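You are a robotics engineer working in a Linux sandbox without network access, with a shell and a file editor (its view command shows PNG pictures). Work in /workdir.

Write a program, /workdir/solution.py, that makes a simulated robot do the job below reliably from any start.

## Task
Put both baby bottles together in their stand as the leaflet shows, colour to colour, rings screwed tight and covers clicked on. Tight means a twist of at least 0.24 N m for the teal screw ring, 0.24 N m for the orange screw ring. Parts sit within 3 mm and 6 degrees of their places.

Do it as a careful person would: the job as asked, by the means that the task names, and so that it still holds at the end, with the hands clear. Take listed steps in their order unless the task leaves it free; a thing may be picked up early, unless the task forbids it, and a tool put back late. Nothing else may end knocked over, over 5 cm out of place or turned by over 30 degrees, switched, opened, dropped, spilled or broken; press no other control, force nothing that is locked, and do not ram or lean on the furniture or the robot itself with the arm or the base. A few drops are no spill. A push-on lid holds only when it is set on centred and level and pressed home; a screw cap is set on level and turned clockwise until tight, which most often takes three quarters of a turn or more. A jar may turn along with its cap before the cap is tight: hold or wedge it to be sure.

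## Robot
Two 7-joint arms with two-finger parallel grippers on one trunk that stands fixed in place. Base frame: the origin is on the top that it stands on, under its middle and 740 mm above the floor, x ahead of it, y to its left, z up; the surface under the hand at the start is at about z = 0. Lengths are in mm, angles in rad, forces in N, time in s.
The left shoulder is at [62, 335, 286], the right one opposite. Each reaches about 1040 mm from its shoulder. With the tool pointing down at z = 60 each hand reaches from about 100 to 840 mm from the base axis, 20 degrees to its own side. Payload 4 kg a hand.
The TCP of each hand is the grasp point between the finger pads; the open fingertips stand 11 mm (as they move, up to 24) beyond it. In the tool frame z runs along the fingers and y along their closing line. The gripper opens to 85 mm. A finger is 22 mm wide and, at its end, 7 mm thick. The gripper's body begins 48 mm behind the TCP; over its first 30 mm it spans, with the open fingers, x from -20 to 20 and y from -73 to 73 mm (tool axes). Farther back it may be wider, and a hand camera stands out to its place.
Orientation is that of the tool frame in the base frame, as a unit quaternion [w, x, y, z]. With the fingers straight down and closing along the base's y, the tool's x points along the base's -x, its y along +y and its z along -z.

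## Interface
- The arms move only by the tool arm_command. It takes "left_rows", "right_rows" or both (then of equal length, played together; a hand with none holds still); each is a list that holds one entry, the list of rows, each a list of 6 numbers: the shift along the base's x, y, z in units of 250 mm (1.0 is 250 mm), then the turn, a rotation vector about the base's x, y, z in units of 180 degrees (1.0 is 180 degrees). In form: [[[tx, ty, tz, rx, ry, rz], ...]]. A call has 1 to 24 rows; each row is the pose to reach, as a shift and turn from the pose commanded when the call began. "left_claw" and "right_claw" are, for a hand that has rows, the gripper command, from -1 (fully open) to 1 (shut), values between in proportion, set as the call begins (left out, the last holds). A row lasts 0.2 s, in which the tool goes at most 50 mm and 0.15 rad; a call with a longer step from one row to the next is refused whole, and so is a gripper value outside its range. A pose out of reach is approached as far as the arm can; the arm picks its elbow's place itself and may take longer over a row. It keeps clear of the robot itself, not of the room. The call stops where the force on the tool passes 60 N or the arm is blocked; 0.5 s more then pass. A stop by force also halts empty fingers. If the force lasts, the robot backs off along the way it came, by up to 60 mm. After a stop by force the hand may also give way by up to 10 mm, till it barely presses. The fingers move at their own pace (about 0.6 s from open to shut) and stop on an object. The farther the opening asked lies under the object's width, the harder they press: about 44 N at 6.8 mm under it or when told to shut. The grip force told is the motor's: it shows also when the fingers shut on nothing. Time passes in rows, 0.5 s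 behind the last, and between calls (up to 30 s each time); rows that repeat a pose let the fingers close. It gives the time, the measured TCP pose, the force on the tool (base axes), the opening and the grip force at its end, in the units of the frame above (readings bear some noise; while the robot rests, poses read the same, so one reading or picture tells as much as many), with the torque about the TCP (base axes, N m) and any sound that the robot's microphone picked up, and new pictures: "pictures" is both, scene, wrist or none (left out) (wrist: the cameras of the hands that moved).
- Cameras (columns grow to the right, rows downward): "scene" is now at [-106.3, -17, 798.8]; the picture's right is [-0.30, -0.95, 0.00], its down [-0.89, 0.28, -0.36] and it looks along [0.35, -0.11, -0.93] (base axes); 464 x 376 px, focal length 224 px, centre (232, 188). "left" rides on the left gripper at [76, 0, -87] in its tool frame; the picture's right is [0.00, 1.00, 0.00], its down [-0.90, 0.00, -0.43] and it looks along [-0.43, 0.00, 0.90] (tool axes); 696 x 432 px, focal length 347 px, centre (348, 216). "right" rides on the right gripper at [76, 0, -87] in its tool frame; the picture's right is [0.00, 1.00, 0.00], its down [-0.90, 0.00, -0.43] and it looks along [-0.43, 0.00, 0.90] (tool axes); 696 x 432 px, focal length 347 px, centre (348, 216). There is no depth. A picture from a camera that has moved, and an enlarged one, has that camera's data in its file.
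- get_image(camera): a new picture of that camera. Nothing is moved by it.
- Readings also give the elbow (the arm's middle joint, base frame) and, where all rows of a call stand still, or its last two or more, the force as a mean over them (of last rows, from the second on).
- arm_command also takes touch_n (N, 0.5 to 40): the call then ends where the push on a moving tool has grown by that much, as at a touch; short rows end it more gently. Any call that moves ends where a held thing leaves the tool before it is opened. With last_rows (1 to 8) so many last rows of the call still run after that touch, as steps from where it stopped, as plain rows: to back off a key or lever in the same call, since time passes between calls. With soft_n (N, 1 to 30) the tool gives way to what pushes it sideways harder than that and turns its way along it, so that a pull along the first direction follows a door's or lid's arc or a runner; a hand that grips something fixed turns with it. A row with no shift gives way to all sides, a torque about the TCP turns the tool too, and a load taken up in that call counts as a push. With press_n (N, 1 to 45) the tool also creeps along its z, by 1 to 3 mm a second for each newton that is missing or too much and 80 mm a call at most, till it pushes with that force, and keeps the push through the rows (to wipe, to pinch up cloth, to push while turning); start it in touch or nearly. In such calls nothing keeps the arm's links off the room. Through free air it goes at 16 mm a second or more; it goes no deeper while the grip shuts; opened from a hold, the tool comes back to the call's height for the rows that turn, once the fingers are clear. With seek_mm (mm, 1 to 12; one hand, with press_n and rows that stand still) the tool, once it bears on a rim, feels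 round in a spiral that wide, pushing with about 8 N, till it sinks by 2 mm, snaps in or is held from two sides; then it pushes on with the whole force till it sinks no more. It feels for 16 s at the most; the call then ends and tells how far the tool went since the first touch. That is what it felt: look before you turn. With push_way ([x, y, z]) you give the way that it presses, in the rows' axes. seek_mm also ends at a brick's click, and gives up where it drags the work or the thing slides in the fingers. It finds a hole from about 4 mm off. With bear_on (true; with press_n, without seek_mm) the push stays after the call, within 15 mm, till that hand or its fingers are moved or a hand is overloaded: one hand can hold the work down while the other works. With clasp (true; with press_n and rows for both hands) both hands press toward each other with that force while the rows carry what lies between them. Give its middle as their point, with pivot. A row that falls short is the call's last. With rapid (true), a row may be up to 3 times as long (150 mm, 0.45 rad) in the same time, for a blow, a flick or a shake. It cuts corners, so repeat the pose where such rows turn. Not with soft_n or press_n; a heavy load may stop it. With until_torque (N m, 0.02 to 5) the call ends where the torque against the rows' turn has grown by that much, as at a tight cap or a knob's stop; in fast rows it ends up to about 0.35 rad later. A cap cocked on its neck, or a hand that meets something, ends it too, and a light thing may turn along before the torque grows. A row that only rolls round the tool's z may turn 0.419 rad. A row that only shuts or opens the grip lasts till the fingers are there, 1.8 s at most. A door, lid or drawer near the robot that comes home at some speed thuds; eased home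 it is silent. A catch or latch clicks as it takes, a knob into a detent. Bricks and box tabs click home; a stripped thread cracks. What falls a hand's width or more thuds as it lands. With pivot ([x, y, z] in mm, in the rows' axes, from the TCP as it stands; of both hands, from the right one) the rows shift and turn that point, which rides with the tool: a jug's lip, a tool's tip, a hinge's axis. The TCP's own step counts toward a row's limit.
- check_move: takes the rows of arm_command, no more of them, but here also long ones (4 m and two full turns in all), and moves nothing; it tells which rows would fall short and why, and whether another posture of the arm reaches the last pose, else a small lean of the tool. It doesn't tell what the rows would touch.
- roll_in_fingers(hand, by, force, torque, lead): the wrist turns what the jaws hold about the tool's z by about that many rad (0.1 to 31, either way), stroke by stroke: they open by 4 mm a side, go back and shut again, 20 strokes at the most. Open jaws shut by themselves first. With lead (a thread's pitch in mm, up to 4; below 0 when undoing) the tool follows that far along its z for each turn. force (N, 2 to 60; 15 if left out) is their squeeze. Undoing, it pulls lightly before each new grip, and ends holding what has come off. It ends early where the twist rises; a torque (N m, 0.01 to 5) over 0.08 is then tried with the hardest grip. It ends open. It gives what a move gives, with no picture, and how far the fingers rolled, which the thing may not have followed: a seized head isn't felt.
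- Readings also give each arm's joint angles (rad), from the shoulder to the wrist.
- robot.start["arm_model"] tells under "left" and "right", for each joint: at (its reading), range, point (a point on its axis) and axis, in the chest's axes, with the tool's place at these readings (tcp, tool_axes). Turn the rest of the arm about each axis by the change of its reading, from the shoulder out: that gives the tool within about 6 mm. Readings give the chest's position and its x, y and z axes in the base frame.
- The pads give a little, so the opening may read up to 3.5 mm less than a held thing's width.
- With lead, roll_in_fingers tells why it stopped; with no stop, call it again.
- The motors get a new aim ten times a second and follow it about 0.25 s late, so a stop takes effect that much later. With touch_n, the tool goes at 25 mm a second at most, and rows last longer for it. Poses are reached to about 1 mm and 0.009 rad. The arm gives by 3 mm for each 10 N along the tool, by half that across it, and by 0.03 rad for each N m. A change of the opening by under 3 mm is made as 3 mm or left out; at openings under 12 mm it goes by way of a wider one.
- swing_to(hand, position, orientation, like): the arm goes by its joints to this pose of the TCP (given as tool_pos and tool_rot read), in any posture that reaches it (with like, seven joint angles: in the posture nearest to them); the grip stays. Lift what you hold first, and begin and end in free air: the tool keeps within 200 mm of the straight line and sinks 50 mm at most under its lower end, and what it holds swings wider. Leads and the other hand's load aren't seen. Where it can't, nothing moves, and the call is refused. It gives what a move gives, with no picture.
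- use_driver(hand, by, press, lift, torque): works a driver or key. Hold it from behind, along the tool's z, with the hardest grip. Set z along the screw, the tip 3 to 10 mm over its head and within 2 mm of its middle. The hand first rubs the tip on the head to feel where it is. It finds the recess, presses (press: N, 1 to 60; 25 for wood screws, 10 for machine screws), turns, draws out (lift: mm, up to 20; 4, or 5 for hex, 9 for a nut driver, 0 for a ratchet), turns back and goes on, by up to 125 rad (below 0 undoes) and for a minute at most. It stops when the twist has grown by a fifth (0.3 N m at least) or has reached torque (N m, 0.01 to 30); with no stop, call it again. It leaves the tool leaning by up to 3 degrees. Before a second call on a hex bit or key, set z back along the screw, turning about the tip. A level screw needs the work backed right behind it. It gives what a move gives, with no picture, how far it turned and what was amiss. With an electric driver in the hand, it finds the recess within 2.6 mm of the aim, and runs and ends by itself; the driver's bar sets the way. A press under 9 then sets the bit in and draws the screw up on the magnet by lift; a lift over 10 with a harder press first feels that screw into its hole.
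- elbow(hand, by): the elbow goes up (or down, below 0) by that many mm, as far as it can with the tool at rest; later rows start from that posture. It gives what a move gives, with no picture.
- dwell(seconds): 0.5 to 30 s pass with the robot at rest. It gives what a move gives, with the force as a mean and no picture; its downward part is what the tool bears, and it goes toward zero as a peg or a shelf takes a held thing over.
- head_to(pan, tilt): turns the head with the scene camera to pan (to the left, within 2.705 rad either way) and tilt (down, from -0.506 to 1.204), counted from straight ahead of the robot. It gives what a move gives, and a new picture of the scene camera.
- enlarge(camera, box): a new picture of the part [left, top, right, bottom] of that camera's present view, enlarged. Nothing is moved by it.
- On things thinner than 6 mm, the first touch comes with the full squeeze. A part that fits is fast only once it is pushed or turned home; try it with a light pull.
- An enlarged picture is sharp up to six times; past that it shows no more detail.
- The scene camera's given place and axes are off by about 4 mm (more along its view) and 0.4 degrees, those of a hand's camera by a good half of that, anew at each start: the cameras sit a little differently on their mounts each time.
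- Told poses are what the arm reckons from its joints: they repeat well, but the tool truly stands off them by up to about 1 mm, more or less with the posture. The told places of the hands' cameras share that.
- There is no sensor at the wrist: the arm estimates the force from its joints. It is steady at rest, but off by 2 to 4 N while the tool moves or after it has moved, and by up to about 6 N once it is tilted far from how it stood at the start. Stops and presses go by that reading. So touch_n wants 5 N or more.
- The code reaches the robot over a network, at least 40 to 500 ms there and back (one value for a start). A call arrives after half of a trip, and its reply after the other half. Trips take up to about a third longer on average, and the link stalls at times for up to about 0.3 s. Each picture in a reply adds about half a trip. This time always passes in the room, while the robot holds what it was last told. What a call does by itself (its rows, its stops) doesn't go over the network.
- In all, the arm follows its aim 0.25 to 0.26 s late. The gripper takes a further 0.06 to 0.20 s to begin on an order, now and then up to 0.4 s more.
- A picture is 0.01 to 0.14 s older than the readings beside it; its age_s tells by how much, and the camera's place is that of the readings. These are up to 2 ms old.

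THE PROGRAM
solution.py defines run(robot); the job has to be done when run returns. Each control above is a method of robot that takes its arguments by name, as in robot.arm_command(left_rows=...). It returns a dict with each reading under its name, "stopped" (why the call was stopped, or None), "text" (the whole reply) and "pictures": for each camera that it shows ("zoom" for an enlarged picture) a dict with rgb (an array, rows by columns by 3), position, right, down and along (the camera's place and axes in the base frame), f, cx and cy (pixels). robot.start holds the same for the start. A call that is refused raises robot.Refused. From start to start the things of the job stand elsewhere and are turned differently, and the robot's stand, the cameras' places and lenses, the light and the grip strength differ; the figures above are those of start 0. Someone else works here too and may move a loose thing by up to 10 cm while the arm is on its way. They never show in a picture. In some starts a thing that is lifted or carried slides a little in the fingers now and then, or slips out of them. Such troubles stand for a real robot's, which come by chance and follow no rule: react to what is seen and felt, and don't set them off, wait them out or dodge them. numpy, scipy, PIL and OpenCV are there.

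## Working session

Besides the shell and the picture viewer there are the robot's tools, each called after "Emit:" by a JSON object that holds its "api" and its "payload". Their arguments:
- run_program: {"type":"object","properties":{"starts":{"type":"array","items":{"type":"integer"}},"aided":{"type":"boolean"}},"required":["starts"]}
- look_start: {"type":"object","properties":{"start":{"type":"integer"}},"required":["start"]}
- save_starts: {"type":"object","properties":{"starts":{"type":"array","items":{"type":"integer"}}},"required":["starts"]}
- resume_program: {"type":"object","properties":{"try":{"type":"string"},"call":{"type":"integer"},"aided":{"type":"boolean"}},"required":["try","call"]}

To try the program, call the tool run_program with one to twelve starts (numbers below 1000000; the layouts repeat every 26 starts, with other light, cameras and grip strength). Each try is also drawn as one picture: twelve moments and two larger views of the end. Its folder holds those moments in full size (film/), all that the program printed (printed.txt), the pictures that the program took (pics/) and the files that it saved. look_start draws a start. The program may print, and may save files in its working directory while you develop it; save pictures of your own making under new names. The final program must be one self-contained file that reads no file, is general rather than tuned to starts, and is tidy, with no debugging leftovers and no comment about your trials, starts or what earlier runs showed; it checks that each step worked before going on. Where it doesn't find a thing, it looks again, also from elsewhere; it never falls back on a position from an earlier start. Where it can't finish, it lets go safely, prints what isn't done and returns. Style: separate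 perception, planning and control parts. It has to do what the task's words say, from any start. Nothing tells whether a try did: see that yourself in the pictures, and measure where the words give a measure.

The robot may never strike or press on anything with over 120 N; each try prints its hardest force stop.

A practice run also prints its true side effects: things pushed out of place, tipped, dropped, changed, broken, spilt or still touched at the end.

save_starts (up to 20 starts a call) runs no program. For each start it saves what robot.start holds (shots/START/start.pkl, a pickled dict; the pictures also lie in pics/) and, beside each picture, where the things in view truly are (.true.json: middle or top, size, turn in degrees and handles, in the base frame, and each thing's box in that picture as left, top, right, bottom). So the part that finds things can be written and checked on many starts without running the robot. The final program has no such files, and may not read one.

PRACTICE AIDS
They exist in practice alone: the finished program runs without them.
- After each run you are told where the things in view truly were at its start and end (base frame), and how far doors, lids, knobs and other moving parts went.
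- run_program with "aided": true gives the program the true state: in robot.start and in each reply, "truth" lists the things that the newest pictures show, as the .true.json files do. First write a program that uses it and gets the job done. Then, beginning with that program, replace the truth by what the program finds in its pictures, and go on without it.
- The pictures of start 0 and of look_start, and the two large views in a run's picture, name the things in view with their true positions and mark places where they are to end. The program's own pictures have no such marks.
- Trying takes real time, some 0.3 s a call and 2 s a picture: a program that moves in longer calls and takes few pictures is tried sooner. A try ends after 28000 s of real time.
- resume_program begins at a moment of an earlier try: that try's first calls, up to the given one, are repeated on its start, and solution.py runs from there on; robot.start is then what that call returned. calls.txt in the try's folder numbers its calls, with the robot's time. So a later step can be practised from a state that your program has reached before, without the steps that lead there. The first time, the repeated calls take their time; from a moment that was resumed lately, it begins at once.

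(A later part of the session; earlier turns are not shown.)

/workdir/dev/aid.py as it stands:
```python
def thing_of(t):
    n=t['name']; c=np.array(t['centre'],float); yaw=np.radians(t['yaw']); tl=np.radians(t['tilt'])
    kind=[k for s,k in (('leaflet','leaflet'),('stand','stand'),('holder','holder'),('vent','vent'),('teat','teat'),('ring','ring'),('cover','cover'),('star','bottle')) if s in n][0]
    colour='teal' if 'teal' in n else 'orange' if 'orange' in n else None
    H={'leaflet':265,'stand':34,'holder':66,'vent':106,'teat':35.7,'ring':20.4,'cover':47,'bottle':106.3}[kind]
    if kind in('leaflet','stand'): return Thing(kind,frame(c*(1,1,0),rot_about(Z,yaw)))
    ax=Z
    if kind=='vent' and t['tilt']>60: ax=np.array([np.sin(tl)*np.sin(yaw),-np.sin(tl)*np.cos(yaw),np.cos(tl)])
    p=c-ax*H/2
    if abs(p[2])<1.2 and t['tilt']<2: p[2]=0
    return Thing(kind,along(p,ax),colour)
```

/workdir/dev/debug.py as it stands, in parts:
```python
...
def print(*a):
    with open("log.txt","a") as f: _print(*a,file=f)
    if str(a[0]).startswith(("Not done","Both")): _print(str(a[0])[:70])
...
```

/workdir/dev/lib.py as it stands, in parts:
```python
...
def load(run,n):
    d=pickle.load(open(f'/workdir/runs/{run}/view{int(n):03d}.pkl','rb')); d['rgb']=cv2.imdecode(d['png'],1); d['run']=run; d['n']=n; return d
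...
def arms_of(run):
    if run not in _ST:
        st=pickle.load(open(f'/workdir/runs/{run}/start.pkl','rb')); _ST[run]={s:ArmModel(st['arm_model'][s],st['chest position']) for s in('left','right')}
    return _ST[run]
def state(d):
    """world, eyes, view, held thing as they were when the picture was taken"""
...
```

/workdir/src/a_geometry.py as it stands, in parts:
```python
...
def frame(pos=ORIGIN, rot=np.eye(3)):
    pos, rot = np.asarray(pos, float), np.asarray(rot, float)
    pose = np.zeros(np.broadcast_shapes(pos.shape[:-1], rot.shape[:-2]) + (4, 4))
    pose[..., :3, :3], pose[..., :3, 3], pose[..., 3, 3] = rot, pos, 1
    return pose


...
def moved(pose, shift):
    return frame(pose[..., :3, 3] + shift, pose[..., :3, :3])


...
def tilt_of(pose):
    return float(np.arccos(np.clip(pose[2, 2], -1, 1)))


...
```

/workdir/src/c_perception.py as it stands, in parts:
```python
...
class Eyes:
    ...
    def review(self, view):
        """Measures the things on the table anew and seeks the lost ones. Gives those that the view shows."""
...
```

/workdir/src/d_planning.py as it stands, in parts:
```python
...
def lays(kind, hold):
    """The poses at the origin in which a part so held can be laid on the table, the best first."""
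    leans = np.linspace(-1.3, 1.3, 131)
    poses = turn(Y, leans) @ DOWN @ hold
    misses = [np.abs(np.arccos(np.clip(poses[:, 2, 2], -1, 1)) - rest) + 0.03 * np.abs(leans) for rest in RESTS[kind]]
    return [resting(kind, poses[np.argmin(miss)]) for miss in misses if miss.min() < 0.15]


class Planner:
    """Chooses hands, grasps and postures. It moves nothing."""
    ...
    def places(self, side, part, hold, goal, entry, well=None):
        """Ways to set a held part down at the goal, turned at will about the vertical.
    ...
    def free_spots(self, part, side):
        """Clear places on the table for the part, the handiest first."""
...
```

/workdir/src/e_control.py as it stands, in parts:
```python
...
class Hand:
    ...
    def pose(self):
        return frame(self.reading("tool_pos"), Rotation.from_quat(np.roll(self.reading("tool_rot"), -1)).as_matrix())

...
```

```bash
cd /workdir && sed -n 331,640p src/c_perception.py
```

```text
def likeness(seen, thing):
    """About 1 where a contrast to the table top is that of a thing."""
    return np.clip(seen @ tint(thing), -1.5, 1.5) * (unlikeness(seen, contrast(thing)) < 4)


def relief(image, mask, size):
    """How far patches of about a size stand out from what is round them."""
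    def smoothed(spread):
        sums, weights = (cv2.GaussianBlur((values * mask).astype(np.float32), (0, 0), spread) for values in (image, 1))
        return sums / (weights + 0.05)
    return (smoothed(0.3 * size) - smoothed(size)) * mask


def star_colour(inside):
    """The colour of a bottle's stars, from the colours within its outline; None if they do not tell."""
    _, teal, orange = np.median(inside, axis=0) - np.percentile(inside, 1, axis=0)
    return "teal" if teal > max(0.13, 1.2 * orange) else "orange" if orange > max(0.24, 2.8 * teal) else None


def reversed_ends(view, stand):
    """Whether the stand's plate plainly shows its fuller corners at what is thought to be its rounder end."""
    corners = view.project(apply(stand.pose, box((-81, 81), (-33, 33), (3,))))
    sight = (view.shows(corners) & (view.read(view.covered(stand.pieces()[1:], 1), corners) == 0)).reshape(2, 2)
    chroma = contrast(stand) * (0, 1, 1)
    plate = (view.read(view.colour, corners) @ chroma / (chroma @ chroma)).reshape(2, 2)
    if sight.any(axis=1).all(): SEEN.append(('ends', round(plate[1, sight[1]].mean() - plate[0, sight[0]].mean(), 2)))
    return sight.any(axis=1).all() and plate[1, sight[1]].mean() - plate[0, sight[0]].mean() > 0.4


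def identify(views, thing, spot, tilt):
    """The best match at a spot of a thing that lies at a tilt."""
    count = 24 if thing.kind == "stand" or 0 < tilt < 3 else 1
    poses = [resting(thing.kind, turn(Z, heading) @ turn(Y, tilt)) for heading in np.arange(count) * 2 * np.pi / count]
    poses = [moved(pose, (spot - Thing(thing.kind, pose).middle()) * (1, 1, 0)) for pose in poses]
    return locate(views, replace(thing, pose=poses[0]), poses, max(20, 0.3 * extent(thing.kind).max()), ON_TABLE)


def discover(view, table, known, wanted):
    """Things of the wanted kinds that a view shows lying as usual on the table, the surest first. Some may overlap."""
    top, found = TableMap(view, table, known), []
    for kind, colour in dict.fromkeys((thing.kind, thing.colour if thing.kind != "bottle" else None) for thing in wanted):
        for spot in top.spots(model(kind, colour)):
            clear = view.without(known, spot)
            match = identify([clear], Thing(kind, None, colour), spot, RESTS[kind][0])
            thing = Thing(kind, match.pose, colour)
            inside = view.colour[(view.covered(thing.pieces()) & clear.free) > 0]
            if match.holds() and len(inside):
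                off_colour = unlikeness(np.median(inside, axis=0) - top.wood, contrast(thing))
                thing.colour = star_colour(inside) if kind == "bottle" else colour
                merit = match.worth() - 0.2 * max(0, off_colour - 0.8) + 0.1 * (kind == "bottle" and thing.colour is not None)
                LOG.append((thing, match, True, off_colour, merit))
                if merit > 0.58:
                    found.append((merit, thing))
    return [thing for _, thing in sorted(found, key=lambda pair: -pair[0])]


def hints(views, thing, centre):
    """The places round a point at which several views show a thing's colour, the plainest first."""
    grid = plane_grid(centre, 200, 8) + np.arange(10, 150, 8)[:, None, None, None] * Z
    votes = []
    for view in views:
        pixels = view.project(grid)
        sight = view.shows(pixels)
        wood = np.median(view.read(view.colour, pixels[0])[sight[0]], axis=0) if sight[0].any() else ORIGIN
        shade = likeness(view.colour - wood, thing)
        size = extent(thing.kind)[0] * view.f / view.range(centre)
        votes.append(np.where(sight, np.sqrt(view.read(relief(shade, view.free, size), pixels).clip(0)), 0.15))
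    votes = np.prod(votes, axis=0)**(1 / len(views))
    peaks = (votes > 0.27) & (votes == ndimage.maximum_filter(votes, 7))
    SEEN.append(np.sort(votes[peaks])[::-1][:4].round(2))
    return grid[peaks][np.argsort(-votes[peaks])]


def any_pose(views, thing, spot):
    """The best match of a thing near a spot, whichever way it is turned and whatever bears it."""
    def matches(poses, count, step):
        shifts = plane_grid(ORIGIN, (count + 0.5) * step, step) + np.arange(-count, count + 1)[:, None, None, None] * step * Z
        return [match for pose in poses for match in scan(views, replace(thing, pose=pose), shifts)
                if lowest(thing.kind, match.pose) > -1.5 * step]

    inward, step = frame(-Thing(thing.kind, np.eye(4)).middle()), max(5, extent(thing.kind).max() / 12)
    poses = leaders(matches([along(spot, axis) @ inward for axis in DIRECTIONS], 4, step), 16)
    for share in (0.7, 0.45, 0.25):
        tips = [np.linalg.inv(inward) @ turn(axis, 0.36 * share) @ inward for axis in circle(1, 0, count=6)] + [np.eye(4)]
        poses = leaders(matches([pose @ tip for pose in poses for tip in tips], 2, share * step), int(16 * share))
    return max((fit(views, replace(thing, pose=pose), ANY_WAY) for pose in poses), key=Match.worth, default=Match(thing.pose, 0, 0))


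def recognise(views, thing, spot, others):
    """The best match of a thing near a spot. It is taken to lie on the table unless it plainly leans on something."""
    def possible(match, solid):
        return match if overlap(replace(thing, pose=match.pose), solid) < 8 else Match(match.pose, 0, 0)

    flat = max((possible(identify(views, thing, spot, tilt), others) for tilt in RESTS[thing.kind]), key=Match.worth)
    if flat.worth() > 0.92:
        return flat
    propped = possible(any_pose(views, thing, spot), [other for other in others if other.kind != "stand"])
    SEEN.append(('flat/propped', round(flat.worth(), 2), round(tilt_of(flat.pose), 2), round(propped.worth(), 2), round(tilt_of(propped.pose), 2)))
    return propped if propped.worth() > flat.worth() + 0.08 else flat


def has_colour(views, thing, table):
    """Whether what the views show within a thing's outline has its colour."""
    insides = [(view, view.colour[(view.covered(thing.pieces()) & view.free) > 0]) for view in views]
    insides = [(view, inside) for view, inside in insides if len(inside) > 30]
    if thing.kind == "bottle":
        return {star_colour(inside) for _, inside in insides} - {None} == {thing.colour}
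    return any(unlikeness(np.median(inside, axis=0) - TableMap(view, table, ()).wood, contrast(thing)) < 1.3
               for view, inside in insides)


def weigh(view, thing, match, doubt):
    """Weighs a match against a thing's known place and its doubt. Gives the new pose and the new doubt.

    A view tells less the farther off it is and the flatter it looks; a place far from the known one is taken as it is."""
    ray, shift = thing.middle() - view.eye, (replace(thing, pose=match.pose).middle() - thing.middle())[:2]
    spread = 0.006 * np.linalg.norm(ray) / min(1, match.shown + 0.3)
    noise = spread**2 * (np.eye(2) + np.outer(ray[:2], ray[:2]) / (ray[2]**2 + 100))
    trust = np.linalg.inv(doubt + noise)
    if shift @ trust @ shift > 16:
        return match.pose, noise
    gain = doubt @ trust
    pose = moved(match.pose, np.r_[gain @ shift - shift, 0]) if np.trace(gain) > 0.3 else thing.pose
    return pose, gain @ noise + 0.5 * np.eye(2)


class Eyes:
    """Keeps the world in line with the pictures."""

    def __init__(self, world):
        self.world = world
        self.corrections = {"left": ORIGIN, "right": ORIGIN}  # of the hand cameras' places, in the tool frame

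    def hand_view(self, picture, robot, side, tool, width):
        view = View(picture, robot, tool[:3, :3] @ self.corrections[side])
        view.held = [apply(tool, piece) for piece in finger_pieces(width)]
        return view

    def calibrate(self, side, thing, views, tools):
        """Corrects a hand camera's place so that a thing, seen as the wrist rolls, stands still and on the table."""
        matches = [locate([self.onto(view, thing)], thing, [thing.pose], 12, UPRIGHT) for view in views]
        seen = np.concatenate([match.pose[:3, 3] for match in matches])
        terms = np.concatenate([np.c_[np.eye(3)[:, :2], -tool[:3, :3]] for tool in tools])
        solution = np.linalg.lstsq(terms, seen, rcond=None)[0]
        good = all(match.score > 0.7 and match.shown > 0.6 for match in matches) and np.abs(terms @ solution - seen).max() < 1.5
        DEBUG('calibrate', side, thing, solution.round(2), (terms @ solution - seen).round(2), [(round(m.score, 2), round(m.shown, 2)) for m in matches])
        if good:
            self.corrections[side] = self.corrections[side] + solution[2:]
        return good

    def room(self, view):
        """Finds the table and the leaflet. The table stands in a corner: behind the leaflet and on its right."""
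        votes = wood_votes(view)
        table = find_table(view, votes)
        leaflet = find_leaflet(view, votes, table)
        for _ in range(2):
            table.pose = fit([view.without([leaflet])], table, (30, 30, 0.1, 0.001, 0.001, 0.03)).pose
        self.world.things = [leaflet] + [thing for thing in self.world.things if thing.kind != "leaflet"]
        self.world.table, facing = table, leaflet.pose[:3, 0] + leaflet.pose[:3, 1]
        self.world.edges = [(normal, table.pose[:3, 3] @ normal + length / 2, normal @ facing > 0)
                            for axis, length in zip(table.pose[:3, :2].T, TABLE) for normal in (axis, -axis)]

    def onto(self, view, thing):
        """A view less all that hides a thing or can be taken for it."""
        others = [other for other in self.world.things if other is not thing
                  and not (thing.well and other.well == thing.well and other.kind in ("bottle", "vent"))]
        alike = [piece for other in others for piece in other.pieces()
                 if (thing.kind, other.kind, other.colour) == ("cover", "ring", thing.colour)
                 or (thing.well and (thing.kind, other.kind) == ("bottle", "leaflet"))]
        return view.without(others, thing.middle(), alike)

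    def refit(self, view, thing):
        """Seeks a thing where it is thought to be, and close by if the view does not plainly show it there."""
        if view.range(thing.middle()) > 2 * view.f or not view.frames(thing):
            return Match(thing.pose, 0, 0)
        view, slack = self.onto(view, thing), LEVEL if thing.well else ON_TABLE
        match = fit([view], thing, slack)
        if match.shown > 0.2 and match.score < 0.9:
            other = locate([view], thing, [thing.pose], 12 if thing.well else 20, slack)
            match = other if other.holds() and other.score > match.score + (0.15 if thing.well else 0) else match
        if thing.kind == "stand" and match.holds() and not any(other.well for other in self.world.things):
            match.pose = match.pose @ turn(Z, np.pi * reversed_ends(view, replace(thing, pose=match.pose)))
        SEEN.append((str(thing), thing.well, round(match.score, 2), round(match.shown, 2), round(distance(match.pose, thing.pose), 1)))
        return match

    def note(self, view, thing, match):
        pose, thing.doubt = weigh(view, thing, match, thing.doubt)
        self.world.move(thing, pose)

    def review(self, view):
        """Measures the things on the table anew and seeks the lost ones. Gives those that the view shows."""
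        seen = []
        for thing in [thing for thing in self.world.things if thing.kind in RESTS and not thing.well]:
            match = self.refit(view, thing)
            if match.holds():
                self.note(view, thing, match)
                seen.append(thing)
            elif match.fails():
                self.world.lose(thing)
        while self.world.lost and (found := self.retrieve(view)):
            seen += found
        for well in COLOURS if self.world.all("stand") and self.world.upset else ():
            self.retrieve_seated(view, well)
        return seen

    def retrieve_seated(self, view, well):
        """Takes a lost part back into the world if the view shows it set on a well's bottle."""
        stack = self.world.mounted(well)
        for thing in self.world.missing():
            if (thing.kind,) == ORDER[len(stack):len(stack) + 1] and thing.colour in (None, well):
                seat = self.world.seat(thing.kind, well)
                part = replace(thing, pose=seat, well=well)
                poses = [seat] + [frame([*seat[:2, 3], RING_TIGHT])] * (thing.kind == "ring")
                match = locate([self.onto(view, part)], part, poses, 5, LEVEL)
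                SEEN.append(('seated? ' + str(part), round(match.score, 2), round(match.shown, 2)))
                if match.score > 0.7 and match.shown > 0.5 and view.range(part.middle()) < view.f:
                    self.world.regain(thing, frame([*seat[:2, 3], match.pose[2, 3]]))
                    thing.well = well
                    return

    def examine(self, views, part, place):
        """Takes a lost part back into the world if several views of a place show it, whichever way it lies.

        Otherwise gives the spot that is most worth another look, if there is one."""
        things, sought = self.world.things, model(part.kind, part.colour)
        alike = [piece for thing in things for piece in thing.pieces()
                 if thing.kind in ("leaflet", "bottle") or likeness(contrast(thing), sought) > 0.3]
        spots = hints([view.without(blanks=alike) for view in views], sought, place * (1, 1, 0))[:2]
        for spot in spots:
            clear = [view.without(things, spot) for view in views if view.frames(Thing(part.kind, frame(spot)))]
            match = recognise(clear, part, spot, things) if len(clear) > 1 else Match(part.pose, 0, 0)
            SEEN.append(('examine ' + str(part), spot.round(), round(match.score, 2), round(match.shown, 2), round(tilt_of(match.pose), 2)))
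            if match.shown > 0.45 and match.score > 0.6 and has_colour(clear, replace(part, pose=match.pose), self.world.table):
                self.world.regain(part, match.pose)
                part.doubt = 2.0**2 * np.eye(2)
                return None
        return spots[0] if len(spots) else None

    def retrieve(self, view):
        """Takes lost things that the view shows back into the world. One view does not tell how a tipped part lies."""
        world, found, taken = self.world, [], view.covered([])
        wanted = [thing for thing in world.lost if not thing.well and not (world.upset and thing.kind in ORDER)]
        for new in discover(view, world.table, world.things, wanted):
            mask = view.covered(new.pieces())
            alike = [thing for thing in wanted if thing not in found and thing.kind == new.kind and new.colour in (None, thing.colour)]
            if len({thing.colour for thing in alike}) == 1 and (mask & taken).sum() < 0.1 * mask.sum():
                found.append(min(alike, key=lambda thing: distance(thing.pose, new.pose)))
                world.regain(found[-1], new.pose)
                taken |= mask
        return found

    def on_stand(self, view, well):
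        """Measures anew where a well and what it holds stand. Gives False if the view shows that something is gone."""
        world, stand = self.world, self.world.all("stand")[0]
        base = self.refit(view, stand)
        if base.holds():
            self.note(view, stand, base)
        tops = {colour: self.refit(view, world.mounted(colour)[-1]) for colour in COLOURS if world.mounted(colour)}
        for colour, match in tops.items():
            bottle, top = world.mounted(colour)[0], world.mounted(colour)[-1]
            if match.holds():
                pose, bottle.doubt = weigh(view, top, match, bottle.doubt)
                world.shift_stack(colour, (pose - top.pose)[:3, 3])
                world.follow_stacks()
        if not tops.get(well, base).fails():
            return True
        if base.fails() or not any(match.holds() for match in (base, *tops.values())):
            world.lose(stand)
        elif world.mounted(well)[-1].kind == "bottle":
            return True
        else:
            world.lose(world.mounted(well)[-1])
        self.review(view)
        return False

    def in_hand(self, view, part, tool, width):
        """Measures a held part, which may have slid in the fingers. Gives False if the view shows that it is not there.

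        A slide along the line of sight changes the picture little, so it has to show more plainly than one across."""
        squeeze = tool @ np.diag([1, min(1, (width + 0.5) / FITTINGS[part.kind].width) if part.kind in SOFT else 1, 1, 1]) @ np.linalg.inv(tool)
        held, clear = replace(part, pose=squeeze @ part.pose), [self.onto(view, part)]
        still = fit(clear, held, (2, 1, 0.02, 0.001, 0.001, 0.001), tool)
        slid = locate(clear, held, [held.pose], 12, (5, 1, 5, 0.001, 0.001, 0.001), tool)
        margin = 0.1 + 0.2 * (unit((slid.pose - still.pose)[:3, 3]) @ unit(held.middle() - view.eye))**2
        match = slid if slid.score > still.score + margin * (distance(still.pose, held.pose) < 2) else still
        SEEN.append(('held ' + str(part), match is slid, round(still.score, 2), round(slid.score, 2), round(match.shown, 2), round(distance(still.pose, held.pose), 1), round(distance(slid.pose, still.pose), 1)))
        if match.holds():
            part.pose = match.pose @ np.linalg.inv(held.pose) @ part.pose
        view.held += part.pieces()
        return match.score > 0.4 or match.shown < 0.5

    def set_on(self, view, part):
        """Looks how a mounted part sits, and notes it if it is askew. Gives False if it is not there."""
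        clear = [self.onto(view, part)]
        right = fit(clear, part, LEVEL)
        SEEN.append(('set ' + str(part), round(right.score, 2), round(right.shown, 2), (right.pose - part.pose)[:3, 3].round(1).tolist()))
        if not right.fails() or part.kind in SUNK:
            return not right.fails()
        other = locate(clear, part, [moved(part.pose, rise * Z) for rise in (-5, 0, 7)], 8, ASKEW)
        SEEN.append(('other', round(other.score, 2), (other.pose - part.pose)[:3, 3].round(1).tolist(), round(tilt_of(other.pose), 2)))
        if other.holds():
            part.pose = other.pose
        return other.holds()
```

```bash
cd /workdir && cat dev/drops.py dev/inject.py dev/debug.py dev/follow.py dev/lib.py
```

```text
# short drop-and-recover harness (dev only; after inject.py)
class Stop(BaseException): pass
class Virtual(BaseException): pass
_mount,_call=Job.mount,Link.call
def call(self,control,**k):
    if self.readings['clock']>CAP and not INJ.get('over'): INJ['over']=1; raise Stop()
    return _call(self,control,**k)
def mount(self,hand,well):
    part=hand.load
    if part.kind in('bottle','vent'): return _mount(self,hand,well)
    tools,costs,looks=self.planner.mountings(hand.side,part,hand.hold,well)
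    if not len(tools): return False
    self.go(hand,looks[np.argmin(costs+self.planner.effort(hand.side,looks))]); self.check_stand(hand,well)
    c=part.pose[:3,3]+part.pose[:3,2]*extent(part.kind)[2]/2
    t=min(self.link.readings['truth'],key=lambda t:np.linalg.norm(c-t['centre']))
    print('RESULT',part,'err',(t['centre']-c).round(),'tilt',t['tilt'],'belief %.0f'%np.degrees(tilt_of(part.pose)),'[%.0f]'%self.link.readings['clock'])
    self.put_down(hand); raise Virtual()
def assemble(self):
    rng=INJ['rng']; INJ['plan']={'bottle':int(rng.integers(2))} if rng.random()<PBOTTLE else {}
    steps=[('bottle',c) for c in COLOURS]; rest=[(k,c) for k in KINDS for c in COLOURS]; rest=list(dict.fromkeys(rest[i] for i in rng.permutation(len(rest))))
    for kind,well in steps+rest:
        if kind!='bottle': INJ['plan']={kind:0}; INJ['seen']={}
        for n in range(ATTEMPTS):
            try: ok=self.attempt(self.step,kind,well)
            except Virtual: ok=True
            if ok: break
            self.world.upset=True
            for hand in self.hands.values(): self.recover(hand)
            if self.vain_searches>1: print('RESULT vain',kind); return
        else:
            print('RESULT gave up',kind,well)
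            if kind=='bottle': return
def run(robot):
    try: Job(robot).run()
    except Stop: _flush(); print('Not done: cap')
Job.mount,Job.assemble,Link.call=mount,assemble,call
# fault injection (dev only): drops some parts on their way
INJ={}
_travel,_init2=Job.travel,Job.__init__
def init2(self,robot):
    _init2(self,robot); rng=INJ['rng']=np.random.default_rng(int(robot.start['pictures']['scene']['rgb'].sum())+SEED)
    INJ['plan']={k:int(rng.integers(2)) for k in rng.choice(KINDS,min(NDROP,len(KINDS)),replace=False)}; INJ['seen']={}
    print('INJECT plan',{str(k):v for k,v in INJ['plan'].items()})
def travel(self,hand,q):
    part=hand.load; rng=INJ['rng']
    if part and part.kind in INJ['plan'] and inspect.stack()[2].function=='mount':
        s=INJ['seen'].setdefault(part.kind,[])
        if part not in s: s.append(part)
        if s.index(part)==INJ['plan'][part.kind]:
            del INJ['plan'][part.kind]
            space=self.planner.space(hand.side); way=[hand.joints]+space.path(hand.joints,q,hand.balls(),self.planner.rng)
            u=rng.choice([0,rng.random(),rng.random(),rng.uniform(0.7,0.999)])*(len(way)-1); i=int(u)
            for p in way[1:i+1]+([way[i]+(u-i)*(way[i+1]-way[i])] if u>i+0.05 else []): hand.swing(p)
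            for _ in range(60):
                a=rng.random()*6.28; ax=np.array([np.cos(a),np.sin(a),0]); tilt=rng.choice([0.2,rng.uniform(0,1.0)]); b=rng.random()*6.28; sh=rng.uniform(0,50)*np.array([np.cos(b),np.sin(b),0])
                g=[frame(hand.pose[:3,3]+k*sh,rot_about(ax,t)@hand.pose[:3,:3]) for k,t in((0,tilt/2),(0,tilt),(1,tilt+0.2))]
                qq=hand.joints; ok=True
                for x in g:
                    qq,m=hand.arm.follow(qq,x[None],8); ok=ok and m[0]<1.5 and space.spare(qq,hand.balls())[0]>8 and hand.arm.room(qq)[0]>0.1
                if ok: break
            else: tilt,sh,g=0,ORIGIN,None
            w=hand.width
            if g: hand.glide(g[1])
            print('INJECT drop',part,'at',hand.pose[:3,3].round(),'tilt %.1f'%tilt_of(hand.pose@hand.hold),'[%.0f]'%self.link.readings['clock'])
            sc=np.array([[1/3],[2/3],[1],[1]])
            self.link.call('arm_command',**{hand.side+'_rows':[np.c_[sc*sh/250,sc*(0.2 if g else 0)*ax/np.pi].tolist()],hand.side+'_claw':float(1-min(85,w+(45 if part.kind in('vent','teat') else 25))/42.5)})
            hand.grip(FITTINGS[part.kind].squeeze)
            raise Trouble(f"the {part} slipped out of the {hand.side} hand")
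    return _travel(self,hand,q)
Job.travel,Job.__init__=travel,init2
import pickle,inspect
_print=print
def print(*a):
    with open("log.txt","a") as f: _print(*a,file=f)
    if str(a[0]).startswith(("Not done","Both")): _print(str(a[0])[:70])
LOG=[];SEEN=[];JOB=None;NV=[0]
def DEBUG(*a): print('  [%.0f]'%JOB.link.readings['clock'],*a)
def _flush():
    if SEEN: print('     v%d'%(NV[0]-1),' | '.join(str(x).replace('np.float64','').replace('np.float32','').replace('np.True_','T').replace('np.False_','F').replace("'",'').replace(', ',',').replace('None,','').replace('(','').replace(')','') for x in SEEN if not(isinstance(x,tuple) and len(x)==5 and x[3]<0.2))); SEEN.clear()
    for t,m,u,c,me in LOG:
        if me>0.5 and NV[0]>1: print('     cand',t,t.middle()[:2].round(),u,'%.2f %.2f c%.1f m%.2f'%(m.score,m.shown,c,me))
    LOG.clear()
def _save(pic,**k):
    _flush()
    d={a:b for a,b in pic.items() if a!='rgb'}; d['png']=cv2.imencode('.png',pic['rgb'])[1]; d.update(k); d['truth']=JOB.link.readings.get('truth')
    d['things']=[(t.kind,t.colour,t.well,t.pose) for t in JOB.world.things]; d['lost']=[(t.kind,t.colour,t.well,t.pose) for t in JOB.world.lost]
    d['clock']=JOB.link.readings['clock']; d['Q']={s:h.joints for s,h in JOB.hands.items()}; d['table']=JOB.world.table and JOB.world.table.pose; d['upset']=JOB.world.upset
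    pickle.dump(d,open('view%03d.pkl'%NV[0],'wb')); NV[0]+=1
_look,_mosaic,_init,_report=Job.look,mosaic,Job.__init__,Job.report
def look(self,hand):
    real=self.link.picture; st=inspect.stack(); where=st[1].function if st[1].function not in('check_stand','attempt') else st[2].function
    def picture(cam):
        p=real(cam); _save(p,side=hand.side,tool=hand.pose,width=hand.width,load=hand.load and (hand.load.kind,hand.load.colour),hold=hand.hold,where=where,corr=self.eyes.corrections[hand.side]); SEEN.append('%s:%s@%.0f'%(where,hand.side[0],self.link.readings['clock'])); return p
    self.link.picture=picture
    try: return _look(self,hand)
    finally: self.link.picture=real
def mosaic(tiles):
    m=_mosaic(tiles); _save(m,where='mosaic'); return m
def init(self,robot):
    global JOB; JOB=self; _init(self,robot); pickle.dump({k:v for k,v in robot.start.items() if k!='pictures'},open('start.pkl','wb'))
def report(self,text): _flush(); _report(self,text)
Job.look,Job.__init__,Job.report=look,init,report
# follow.py RUN kind [colour] [t0] [t1]: truth vs belief of a kind, when they change
from lib import *
run,kind=sys.argv[1:3]; col=sys.argv[3] if len(sys.argv)>3 and sys.argv[3]!='-' else None
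t0=float(sys.argv[4]) if len(sys.argv)>4 else 0; t1=float(sys.argv[5]) if len(sys.argv)>5 else 1e9
key={'bottle':'star'}.get(kind,kind); H={'vent':106,'teat':35.7,'ring':20.4,'cover':47,'bottle':106.3,'stand':34}[kind]; last=None
for i in range(count(run)):
    d=pickle.load(open(f'/workdir/runs/{run}/view{i:03d}.pkl','rb'))
    if not t0<=d['clock']<=t1: continue
    T=[t for t in d['truth'] or [] if key in t['name'] and (not col or col in t['name']) and (col or t['centre'][2]<60 or d.get('load'))]
    B=[(p,'') for k,c,w,p in d['things'] if k==kind and (not col or c==col) and (col or not w)]
    if d.get('load') and d['load'][0]==kind: B.append((d['tool']@d['hold'],'H w%.0f'%d['width']))
    f=lambda v:'(%.0f,%.0f,%.0f)'%tuple(v)
    s=' '.join(f(t['centre'])+'t%.0f'%t['tilt'] for t in T)+' | '+' '.join(f(p[:3,3]+p[:3,2]*H/2)+'t%.0f'%np.degrees(tilt_of(p))+h for p,h in B)
    if s!=last: print(i,'%.0f'%d['clock'],d['where'][:8],d.get('side','')[:1],s)
    last=s
import sys,glob,pickle,time,numpy as np
sys.path.insert(0,'/workdir/dev')
for f in sorted(glob.glob('/workdir/src/[abcd]_*.py')): exec(compile(open(f).read(),f,'exec'))
exec(open('/workdir/dev/aid.py').read())
np.set_printoptions(precision=2,suppress=True,linewidth=200)
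LOG=[];SEEN=[]
def DEBUG(*a): print(*a)
def load(run,n):
    d=pickle.load(open(f'/workdir/runs/{run}/view{int(n):03d}.pkl','rb')); d['rgb']=cv2.imdecode(d['png'],1); d['run']=run; d['n']=n; return d
_ST={}
def arms_of(run):
    if run not in _ST:
        st=pickle.load(open(f'/workdir/runs/{run}/start.pkl','rb')); _ST[run]={s:ArmModel(st['arm_model'][s],st['chest position']) for s in('left','right')}
    return _ST[run]
def state(d):
    """world, eyes, view, held thing as they were when the picture was taken"""
    w=World(); w.things=[Thing(k,p,c,wl) for k,c,wl,p in d['things']]; w.lost=[Thing(k,p,c,wl) for k,c,wl,p in d['lost']]
    w.table=d['table'] is not None and Thing('table',d['table']); w.upset=d['upset']; e=Eyes(w); A=arms_of(d['run'])
    lf=w.all('leaflet')
    if lf:
        facing=lf[0].pose[:3,0]+lf[0].pose[:3,1]
        w.edges=[(n,w.table.pose[:3,3]@n+l/2,n@facing>0) for a,l in zip(w.table.pose[:3,:2].T,TABLE) for n in(a,-a)]
    if 'side' not in d: return w,e,View(d,MAST_PIECES+[p for s in A for p in A[s].pieces(d['Q'][s])]),None
    e.corrections[d['side']]=d['corr']
    v=e.hand_view(d,MAST_PIECES+[p for s in A for p in A[s].pieces(d['Q'][s])[:-4]],d['side'],d['tool'],d['width'])
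    return w,e,v,d['load'] and Thing(d['load'][0],d['tool']@d['hold'],d['load'][1])
def tile(d,v,ts,label='',size=110,out=390,gain=1.3,at=None):
    c=v.project((ts[0].middle() if at is None else np.array(at,float))[None])[0]; k=out/(2*size); M=np.array([[k,0,-(c[0]-size)*k],[0,k,-(c[1]-size)*k]])
    im=cv2.warpAffine(np.clip(d['rgb'][...,::-1]*float(gain),0,255).astype(np.uint8),M,(out,out),flags=cv2.INTER_CUBIC)
    for t,col in zip(ts,[(0,255,0),(0,0,255),(255,255,0),(255,0,255)]*5):
        for p in (v.project(Outline(v,t).points)+0.5)@M[:,:2].T+M[:,2]-0.5: cv2.circle(im,(int(round(p[0]*4)),int(round(p[1]*4))),3,col,-1,shift=2)
    cv2.putText(im,label,(3,14),0,0.5,(0,255,255),1); return im
def sheet(ims,cols=4):
    ims=list(ims)
    while len(ims)%cols: ims.append(np.zeros_like(ims[0]))
    cv2.imwrite('/workdir/view/v.png',np.vstack([np.hstack(ims[i:i+cols]) for i in range(0,len(ims),cols)]))
def count(run): return len(glob.glob(f'/workdir/runs/{run}/view*.pkl'))
def runs(pat): return sorted(r.split('/')[-1] for r in glob.glob('/workdir/runs/'+pat))
```

```bash
cd /workdir && for r in 118; do grep -E "^[0-9]+ s:|INJECT|RESULT|take off|CRASH" runs/033_start$r/log.txt | cut -c1-150 | head -30; done; python dev/follow.py 033_start118 cover orange 160 380 2>&1 | head -40
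```

```text
INJECT plan {}
105 s: the bottle of the teal bottle is in place
143 s: the bottle of the orange bottle is in place
INJECT drop orange cover at [666. -64. 222.] tilt 0.2 [165]
169 s: the orange cover slipped out of the right hand
  [207] take off orange cover True True
RESULT orange cover err [ 1.  1. -1.] tilt 8 belief 0 [265]
265 s: no place to set the orange cover down
265 s: no place to set the orange cover down
265 s: no place to set the orange cover down
265 s: no place to set the orange cover down
RESULT orange cover err [ 0. -0.  4.] tilt 2 belief 0 [374]
INJECT drop vent at [609. -26. 289.] tilt 1.1 [463]
466 s: the vent slipped out of the right hand
536 s: the vent of the teal bottle is in place
INJECT drop orange ring at [ 737. -185.  194.] tilt 0.2 [556]
561 s: the orange ring slipped out of the right hand
RESULT orange ring err [0. 1. 1.] tilt 4 belief 0 [706]
INJECT drop teal cover at [ 469. -228.  133.] tilt 0.4 [792]
795 s: the teal cover slipped out of the right hand
24 161 take r (744,66,134)t0 | (743,66,133)t1H w51
25 173 look_at r (656,-46,28)t9 | 
28 207 take r (656,-46,28)t9 | (657,-46,28)t10
29 211 look_at r (656,-46,28)t9 | 
32 248 take l (656,-46,28)t9 | (654,-46,24)t0
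33 250 take l (656,-46,28)t9 | (654,-48,24)t0
34 260 take l (654,-46,139)t8 | (652,-48,133)t0H w51
35 265 mount l (582,-148,255)t8 | (582,-148,256)t0H w51
36 285 look_at r (578,-121,68)t90 | 
39 323 look_at r (578,-121,68)t90 | (578,-122,70)t91
40 332 look_at l (578,-121,68)t90 | (577,-121,70)t91
41 341 look_at r (578,-121,68)t90 | (578,-121,70)t91
42 354 take r (578,-121,68)t90 | (577,-122,70)t91
43 356 take r (578,-121,68)t90 | (578,-120,70)t91
44 367 take r (578,-121,179)t89 | (578,-119,180)t91H w51
45 374 mount r (586,-237,205)t2 | (586,-237,206)t0H w51
```

```bash
cd /workdir/dev && cat > t_sd.py <<'E'
from lib import *
run,n=sys.argv[1:3]
d=load(run,n); w,e,v,part=state(d); A=arms_of(run)
P=Planner(A,w,lambda s:d['Q'][s]); hold=d['hold']
print(hold, tilt_of(d['tool']@hold)); print('lays',[(round(tilt_of(l),2)) for l in lays(part.kind,hold)])
print([(str(t),t.pose[:3,3].round()) for t in w.things],[str(t) for t in w.lost])
for lying in lays(part.kind,hold):
    middle=replace(part,pose=lying).middle()*(1,1,0)
    for spot in P.free_spots(part,d['side'])[:8]:
        goal=moved(lying,spot-middle); pivot=frame(np.linalg.inv(goal)[:3]@np.r_[spot,1])
        tools,costs,looks=P.places(d['side'],part,hold@pivot,goal@pivot,30); print(spot,len(tools), (goal@np.linalg.inv(hold))[:3].round(2).tolist())
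E
python t_sd.py 033_start118 35
```

```text
[[-0.96 -0.   -0.3   7.89]
 [-0.    1.   -0.   -0.05]
 [ 0.3  -0.   -0.96 16.58]
 [ 0.    0.    0.    1.  ]] 0.0015315935938383044
lays [0.0, 1.6]
[('leaflet', array([582., 297.,   0.])), ('teal ring', array([370., -44.,  -0.])), ('holder', array([242., -26.,  -0.])), ('vent', array([ 616., -233.,    3.])), ('vent', array([287., 156.,   3.])), ('holder', array([960., -26.,   0.])), ('orange ring', array([ 818., -186.,   -0.])), ('teat', array([ 341., -151.,    0.])), ('teal cover', array([ 469., -228.,   -0.])), ('teat', array([ 683., -111.,    0.])), ('stand', array([ 592., -122.,    0.])), ('teal bottle', array([597., -73.,   7.])), ('orange bottle', array([ 587., -169.,    7.]))] []
[480.  60.   0.] 0 [[-0.96, -0.0, 0.3, 482.64], [-0.0, 1.0, -0.0, 60.05], [-0.3, -0.0, -0.96, 18.17]]
[480.  90.   0.] 0 [[-0.96, -0.0, 0.3, 482.64], [-0.0, 1.0, -0.0, 90.05], [-0.3, -0.0, -0.96, 18.17]]
[510.  90.   0.] 0 [[-0.96, -0.0, 0.3, 512.64], [-0.0, 1.0, -0.0, 90.05], [-0.3, -0.0, -0.96, 18.17]]
[540.  90.   0.] 0 [[-0.96, -0.0, 0.3, 542.64], [-0.0, 1.0, -0.0, 90.05], [-0.3, -0.0, -0.96, 18.17]]
[ 240. -240.    0.] 0 [[-0.96, -0.0, 0.3, 242.64], [-0.0, 1.0, -0.0, -239.95], [-0.3, -0.0, -0.96, 18.17]]
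[450.  60.   0.] 0 [[-0.96, -0.0, 0.3, 452.64], [-0.0, 1.0, -0.0, 60.05], [-0.3, -0.0, -0.96, 18.17]]
[150. 120.   0.] 0 [[-0.96, -0.0, 0.3, 152.64], [-0.0, 1.0, -0.0, 120.05], [-0.3, -0.0, -0.96, 18.17]]
[450.  90.   0.] 0 [[-0.96, -0.0, 0.3, 452.64], [-0.0, 1.0, -0.0, 90.05], [-0.3, -0.0, -0.96, 18.17]]
[450.  60.   0.] 0 [[-0.27, 0.0, -0.96, 439.1], [-0.0, 1.0, 0.0, 60.05], [0.96, 0.0, -0.27, 23.26]]
[480.  60.   0.] 0 [[-0.27, 0.0, -0.96, 469.1], [-0.0, 1.0, 0.0, 60.05], [0.96, 0.0, -0.27, 23.26]]
[480.  90.   0.] 0 [[-0.27, 0.0, -0.96, 469.1], [-0.0, 1.0, 0.0, 90.05], [0.96, 0.0, -0.27, 23.26]]
[510.  60.   0.] 0 [[-0.27, 0.0, -0.96, 499.1], [-0.0, 1.0, 0.0, 60.05], [0.96, 0.0, -0.27, 23.26]]
[450.  90.   0.] 0 [[-0.27, 0.0, -0.96, 439.1], [-0.0, 1.0, 0.0, 90.05], [0.96, 0.0, -0.27, 23.26]]
[510.  90.   0.] 0 [[-0.27, 0.0, -0.96, 499.1], [-0.0, 1.0, 0.0, 90.05], [0.96, 0.0, -0.27, 23.26]]
[540.  90.   0.] 0 [[-0.27, 0.0, -0.96, 529.1], [-0.0, 1.0, 0.0, 90.05], [0.96, 0.0, -0.27, 23.26]]
[ 210. -210.    0.] 0 [[-0.27, 0.0, -0.96, 199.1], [-0.0, 1.0, 0.0, -209.95], [0.96, 0.0, -0.27, 23.26]]
```

```bash
cd /workdir && for r in 121 122; do echo == $r; grep -E "^[0-9]+ s:|INJECT|RESULT|take off|CRASH" runs/033_start$r/log.txt | cut -c1-150 | head -30; done; python dev/follow.py 033_start121 bottle teal 115 260 2>&1 | head -30;  python dev/follow.py 033_start121 ring teal 320 660 2>&1 | head -40; python dev/follow.py 033_start121 cover teal 715 860 2>&1 | head -40
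```

```text
== 121
INJECT plan {}
  [84] take off teal bottle True True
  [92] take off teal bottle True True
INJECT drop teal bottle at [ 549. -127.  251.] tilt 0.2 [119]
123 s: the teal bottle slipped out of the right hand
251 s: the bottle of the teal bottle is in place
299 s: the bottle of the orange bottle is in place
INJECT drop teal ring at [ 467. -178.  134.] tilt 0.2 [324]
327 s: the teal ring slipped out of the left hand
  [371] take off teal ring True True
  [416] take off teal ring True True
  [478] take off teal ring True True
RESULT teal ring err [ 1. -2.  0.] tilt 2 belief 0 [649]
INJECT drop teal cover at [595. -32. 184.] tilt 0.3 [719]
722 s: the teal cover slipped out of the right hand
767 s: the teal cover slipped out of the right hand
== 122
INJECT plan {}
110 s: the bottle of the teal bottle is in place
INJECT drop orange bottle at [ 453. -113.  231.] tilt 0.2 [131]
134 s: the orange bottle slipped out of the right hand
199 s: the orange bottle has slipped in or out of the right hand
218 s: the right hand fell short by 12 mm
  [291] take off orange bottle True True
453 s: the bottle of the orange bottle is in place
473 s: the teat slipped out of the right hand
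INJECT drop teat at [ 590. -116.  225.] tilt 0.0 [510]
514 s: the teat slipped out of the right hand
RESULT teat err [-0. -1. -1.] tilt 1 belief 0 [563]
INJECT drop teal ring at [ 255. -108.  134.] tilt 0.2 [615]
618 s: the teal ring slipped out of the left hand
RESULT teal ring err [ 1. -1. -0.] tilt 3 belief 0 [740]
14 128 look_at r (652,-79,27)t90 | 
17 166 look_at l (652,-79,27)t90 | (651,-78,27)t90
18 175 look_at r (652,-79,27)t90 | (652,-78,27)t90
19 184 look_at r (652,-79,27)t90 | (652,-79,27)t90
20 215 take l (652,-79,27)t90 | (652,-78,27)t90
21 217 take l (652,-79,27)t90 | (650,-79,27)t90
22 226 take l (651,-78,137)t90 | (650,-78,137)t90H w39
23 234 mount l (528,-134,133)t1 | (526,-134,132)t0H w39
24 237 lower l (583,-164,100)t1 | (582,-165,100)t0H w39
25 241 lower l (582,-164,83)t1 | (581,-164,84)t0H w39
26 249 mount l (581,-165,61)t0 | (581,-165,60)t0
36 322 take l (468,-178,120)t0 | (468,-179,120)t0H w53
37 334 look_at l (500,-211,10)t180 | 
40 371 take l (500,-211,10)t180 | (499,-212,10)t180
41 381 look_at r (500,-211,10)t180 | 
44 416 take l (500,-211,10)t180 | (499,-212,10)t180
45 428 look_at r (500,-211,10)t180 | 
48 478 take l (500,-211,10)t180 | (499,-212,10)t180
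49 490 look_at r (500,-211,10)t180 | 
52 539 take l (500,-211,10)t180 | (499,-212,10)t180
54 552 take l (500,-211,121)t180 | (499,-212,121)t179H w53
55 560 put_down l (275,-105,108)t106 | (274,-105,107)t106H w53
56 570 put_down l (331,-97,25)t104 | 
60 626 take r (331,-97,25)t104 | (331,-97,25)t106
61 629 take r (331,-97,25)t104 | (332,-97,25)t106
62 640 take r (331,-97,135)t104 | (332,-97,135)t106H w52
63 649 mount r (551,-112,205)t2 | (550,-111,206)t0H w52
64 653 put_down r (300,-37,84)t2 | (299,-36,83)t0H w52
71 715 take r (581,50,134)t0 | (581,50,133)t0H w51
72 728 look_at r (606,108,26)t114 | 
75 750 take r (606,108,26)t114 | (605,108,25)t111
76 752 take r (606,108,26)t114 | (605,109,25)t111
77 761 take r (606,108,136)t114 | (605,109,135)t111H w52
78 779 look_at r (508,-17,25)t114 | 
```

```bash
cd /workdir/dev && cat > t_el.py <<'E'
from lib import *
run,kind=sys.argv[1:3]
for n in sys.argv[3:]:
    d=load(run,n); w,e,v,part=state(d)
    ts=[t for t in w.things if t.kind==kind and not t.well]; before=[t.pose.copy() for t in ts]
    SEEN.clear(); e.review(v); print(n,d['where'],SEEN)
    for t,b in zip(ts,before): print(t,b[:3].round(2).tolist(),'\n   ->',t.pose[:3].round(2).tolist())
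E
python t_el.py 033_start121 ring 40 44 52; grep -E "v(39|40|41|43|44) " ../runs/033_start121/log.txt | cut -c1-400
```

```text
40 take [('teat', None, np.float64(0.95), np.float64(0.28), 0.6), ('stand', None, np.float64(0.81), np.float64(0.36), 0.8), ('teal ring', None, np.float64(0.88), np.float64(1.0), 0.4)]
orange ring [[0.99, -0.17, 0.0, 707.74], [0.17, 0.99, -0.0, -46.98], [-0.0, 0.0, 1.0, -0.02]] 
   -> [[0.99, -0.17, 0.0, 707.74], [0.17, 0.99, -0.0, -46.98], [-0.0, 0.0, 1.0, -0.02]]
teal ring [[-0.94, 0.34, -0.0, 498.65], [0.34, 0.94, -0.0, -211.87], [-0.0, -0.0, -1.0, 20.42]] 
   -> [[-0.78, 0.63, -0.0, 499.01], [0.63, 0.78, -0.0, -211.87], [-0.0, -0.0, -1.0, 20.44]]
44 take [('teat', None, np.float64(0.0), np.float64(0.0), 0.0), ('stand', None, np.float64(0.8), np.float64(0.4), 0.2), ('teal ring', None, np.float64(0.86), np.float64(1.0), 0.5)]
orange ring [[0.99, -0.17, 0.0, 707.74], [0.17, 0.99, -0.0, -46.98], [-0.0, 0.0, 1.0, -0.02]] 
   -> [[0.99, -0.17, 0.0, 707.74], [0.17, 0.99, -0.0, -46.98], [-0.0, 0.0, 1.0, -0.02]]
teal ring [[-1.0, -0.03, 0.0, 498.57], [-0.03, 1.0, -0.0, -211.7], [-0.0, -0.0, -1.0, 20.35]] 
   -> [[-0.92, 0.4, 0.0, 498.86], [0.4, 0.92, -0.0, -212.06], [-0.0, -0.0, -1.0, 20.38]]
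52 take [('teat', None, np.float64(0.99), np.float64(0.17), 1.0), ('stand', None, np.float64(0.8), np.float64(0.39), 0.3), ('teal ring', None, np.float64(0.84), np.float64(1.0), 0.3)]
orange ring [[0.99, -0.11, 0.0, 707.79], [0.11, 0.99, -0.0, -46.73], [-0.0, 0.0, 1.0, -0.02]] 
   -> [[0.99, -0.11, 0.0, 707.79], [0.11, 0.99, -0.0, -46.73], [-0.0, 0.0, 1.0, -0.02]]
teal ring [[-0.98, -0.22, 0.0, 498.69], [-0.22, 0.98, -0.0, -211.76], [-0.0, -0.0, -1.0, 20.4]] 
   -> [[-1.0, 0.09, -0.0, 498.92], [0.09, 1.0, -0.0, -211.99], [0.0, -0.0, -1.0, 20.42]]
     v39 look_at:r@354 | holder,0.99,0.8,2.5 | orange ring,0.99,1.0,1.0 | teat,0.95,1.0,0.8 | teal cover,0.95,1.0,1.3 | stand,0.81,0.31,2.7 | orange cover,0.71,0.87,5.3 | [0.65] | examine teal ring,array[ 514.,-216.,  10.],0.96,1.0,3.14
     v40 take:l@371 | teat,0.95,0.28,0.6 | stand,0.81,0.36,0.8 | teal ring,0.88,1.0,0.4
     v41 look_at:r@381 | vent,0.99,0.63,0.8 | teat,1.0,1.0,1.6 | stand,0.92,0.38,1.0
     v43 look_at:r@394 | vent,1.0,1.0,1.3 | vent,0.99,1.0,2.2 | orange ring,1.0,0.2,2.8 | teat,0.99,0.65,1.0 | teal cover,0.93,1.0,0.7 | stand,0.84,0.32,0.8 | orange cover,0.9,0.87,3.9 | [0.69 0.29] | examine teal ring,array[ 507.,-212.,  26.],0.95,1.0,3.14
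     v44 take:l@416 | stand,0.8,0.4,0.2 | teal ring,0.86,1.0,0.5
```

```bash
cd /workdir && python dev/follow.py 033_start122 bottle orange 130 460 2>&1 | head -50; for r in 127 128 129; do echo == $r; grep -E "^[0-9]+ s:|INJECT|RESULT|take off|CRASH" runs/033_start$r/log.txt | cut -c1-150 | head -30; done
```

```text
18 138 look_at r (462,-219,27)t90 | 
21 187 take r (462,-219,27)t90 | (461,-220,27)t90
22 189 take r (462,-219,27)t90 | (462,-219,27)t90
23 199 take r (462,-219,136)t90 | (463,-218,137)t90H w38
24 216 put_down r (223,-25,143)t1 | (224,-25,144)t0H w38
25 223 put_down r (228,1,145)t8 | (224,5,143)t0H w38
26 233 put_down r (192,30,55)t6 | 
30 289 take l (192,30,55)t6 | (192,29,52)t173
31 291 take l (192,30,55)t6 | (192,31,52)t173
32 295 look_at l (192,30,55)t6 | 
35 332 take r (192,30,55)t6 | (192,28,53)t174
36 333 take r (192,30,55)t6 | (193,30,53)t174
37 341 take r (193,30,165)t6 | (192,29,163)t174H w52
38 356 put_down r (318,-311,93)t90 | (318,-308,92)t90H w52
39 365 put_down r (297,-249,27)t90 | 
43 417 take r (297,-249,27)t90 | (299,-248,27)t90
44 419 take r (297,-249,27)t90 | (299,-249,27)t90
45 428 take r (298,-248,136)t90 | (299,-249,137)t90H w38
46 436 mount r (466,-83,157)t1 | (466,-81,158)t0H w38
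47 438 lower r (476,-117,100)t1 | (477,-114,100)t0H w38
48 442 lower r (475,-116,84)t0 | (475,-113,84)t1H w38
49 452 mount r (474,-117,61)t0 | (475,-113,60)t0
== 127
INJECT plan {}
188 s: the bottle of the teal bottle is in place
  [206] take off orange bottle True True
  [213] take off orange bottle True True
238 s: the left hand fell short by 5 mm
240 s: the left hand fell short by 55 mm
244 s: the orange bottle slipped out of the left hand
330 s: the bottle of the orange bottle is in place
INJECT drop vent at [ 403. -199.  288.] tilt 0.4 [370]
374 s: the vent slipped out of the left hand
533 s: the vent slipped out of the right hand
630 s: the vent of the orange bottle is in place
INJECT drop teat at [232. -87. 212.] tilt 0.2 [654]
658 s: the teat slipped out of the left hand
RESULT teat err [-0.  1. -0.] tilt 1 belief 0 [699]
INJECT drop teal ring at [ 157. -102.  176.] tilt 0.2 [780]
783 s: the teal ring slipped out of the left hand
== 128
INJECT plan {}
115 s: the bottle of the teal bottle is in place
INJECT drop orange bottle at [440. 167. 229.] tilt 0.2 [135]
138 s: the orange bottle slipped out of the left hand
  [185] take off orange bottle None False
  [222] take off orange bottle None False
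  [259] take off orange bottle True True
459 s: the bottle of the orange bottle is in place
INJECT drop orange cover at [271.  40. 135.] tilt 0.2 [480]
484 s: the orange cover slipped out of the left hand
694 s: no free path for the left arm
== 129
INJECT plan {}
125 s: the bottle of the teal bottle is in place
INJECT drop orange bottle at [ 170. -388.  225.] tilt 0.0 [149]
154 s: the orange bottle slipped out of the left hand
204 s: no free path for the right arm
471 s: the bottle of the orange bottle is in place
INJECT drop teat at [ 440. -236.  137.] tilt 0.2 [493]
496 s: the teat slipped out of the left hand
RESULT teat err [ 1.  1. -2.] tilt 0 belief 0 [564]
INJECT drop teat at [213.   6. 213.] tilt 0.2 [634]
638 s: the teat slipped out of the right hand
RESULT teat err [ 0. -0. -2.] tilt 1 belief 0 [713]
INJECT drop teal ring at [240. -52. 254.] tilt 0.2 [796]
800 s: the teal ring slipped out of the right hand
```

```bash
cd /workdir && python dev/follow.py 033_start127 bottle orange 190 335 2>&1 | head -30; awk '{t=$2+0; if (t>225 && t<250) print}' runs/033_start127/calls.txt | cut -c1-220 | head -20; python dev/follow.py 033_start127 vent - 365 640 2>&1 | cut -c1-150| head -40
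```

```text
21 206 take l (162,-335,53)t0 | (162,-333,53)t0
22 213 take l (162,-335,53)t0 | (161,-335,53)t0
25 252 look_at l (338,-245,53)t0 | 
28 295 take l (338,-245,53)t0 | (337,-244,53)t0
30 307 take l (337,-244,163)t1 | (337,-244,163)t0H w39
31 310 mount l (285,-148,170)t0 | (284,-146,170)t0H w39
32 313 lower l (286,-147,100)t1 | (285,-146,100)t0H w39
33 318 lower l (285,-147,84)t1 | (284,-146,84)t0H w39
34 328 mount l (285,-148,61)t0 | (284,-146,60)t0
102 226.2 s arm_command
103 228.2 s arm_command
104 229.4 s arm_command
105 231.3 s arm_command
106 232.7 s arm_command
107 237.2 s arm_command
108 238.3 s arm_command
109 239.7 s arm_command
110 241.4 s swing_to
111 243.8 s swing_to
112 245.4 s arm_command
113 247.0 s arm_command
114 248.9 s swing_to
38 387 look_at r (331,-163,12)t80 | (164,-474,12)t80
40 413 look_at r (331,-163,12)t80 (165,-473,12)t80 | (164,-474,12)t80
41 437 take r (331,-163,12)t80 (165,-473,12)t80 | (164,-474,12)t80 (331,-161,12)t80
42 440 take r (331,-163,12)t80 (165,-473,12)t80 | (165,-474,12)t80 (331,-161,12)t80
43 451 take r (331,-163,12)t80 (165,-474,156)t81 | (331,-161,12)t80 (165,-474,156)t80H w7
44 460 put_down r (331,-163,12)t80 (315,80,103)t81 | (331,-161,12)t80 (315,80,103)t80H w7
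45 471 put_down r (331,-163,12)t80 (364,68,12)t80 | (330,-161,12)t80
49 515 take r (331,-163,12)t80 (364,68,12)t80 | (330,-161,12)t80 (363,68,12)t80
51 529 take r (331,-163,12)t80 (364,68,157)t80 | (330,-161,12)t80 (363,68,157)t80H w36
52 551 look_at l (331,-163,12)t80 (748,111,10)t78 | (330,-161,12)t80
55 592 take l (331,-163,12)t80 (748,111,10)t78 | (330,-161,12)t80 (747,112,12)t80
56 594 take l (331,-163,12)t80 (748,111,10)t78 | (330,-161,12)t80 (748,112,12)t80
57 605 take l (331,-163,12)t80 (748,112,154)t77 | (330,-161,12)t80 (748,113,156)t80H w36
58 612 mount l (331,-163,12)t80 (330,-120,224)t3 | (330,-161,12)t80 (332,-118,223)t0H w36
59 615 lower l (331,-163,12)t80 (282,-148,179)t3 | (330,-161,12)t80 (283,-147,180)t0H w36
60 628 mount l (331,-163,12)t80 | (330,-161,12)t80
```

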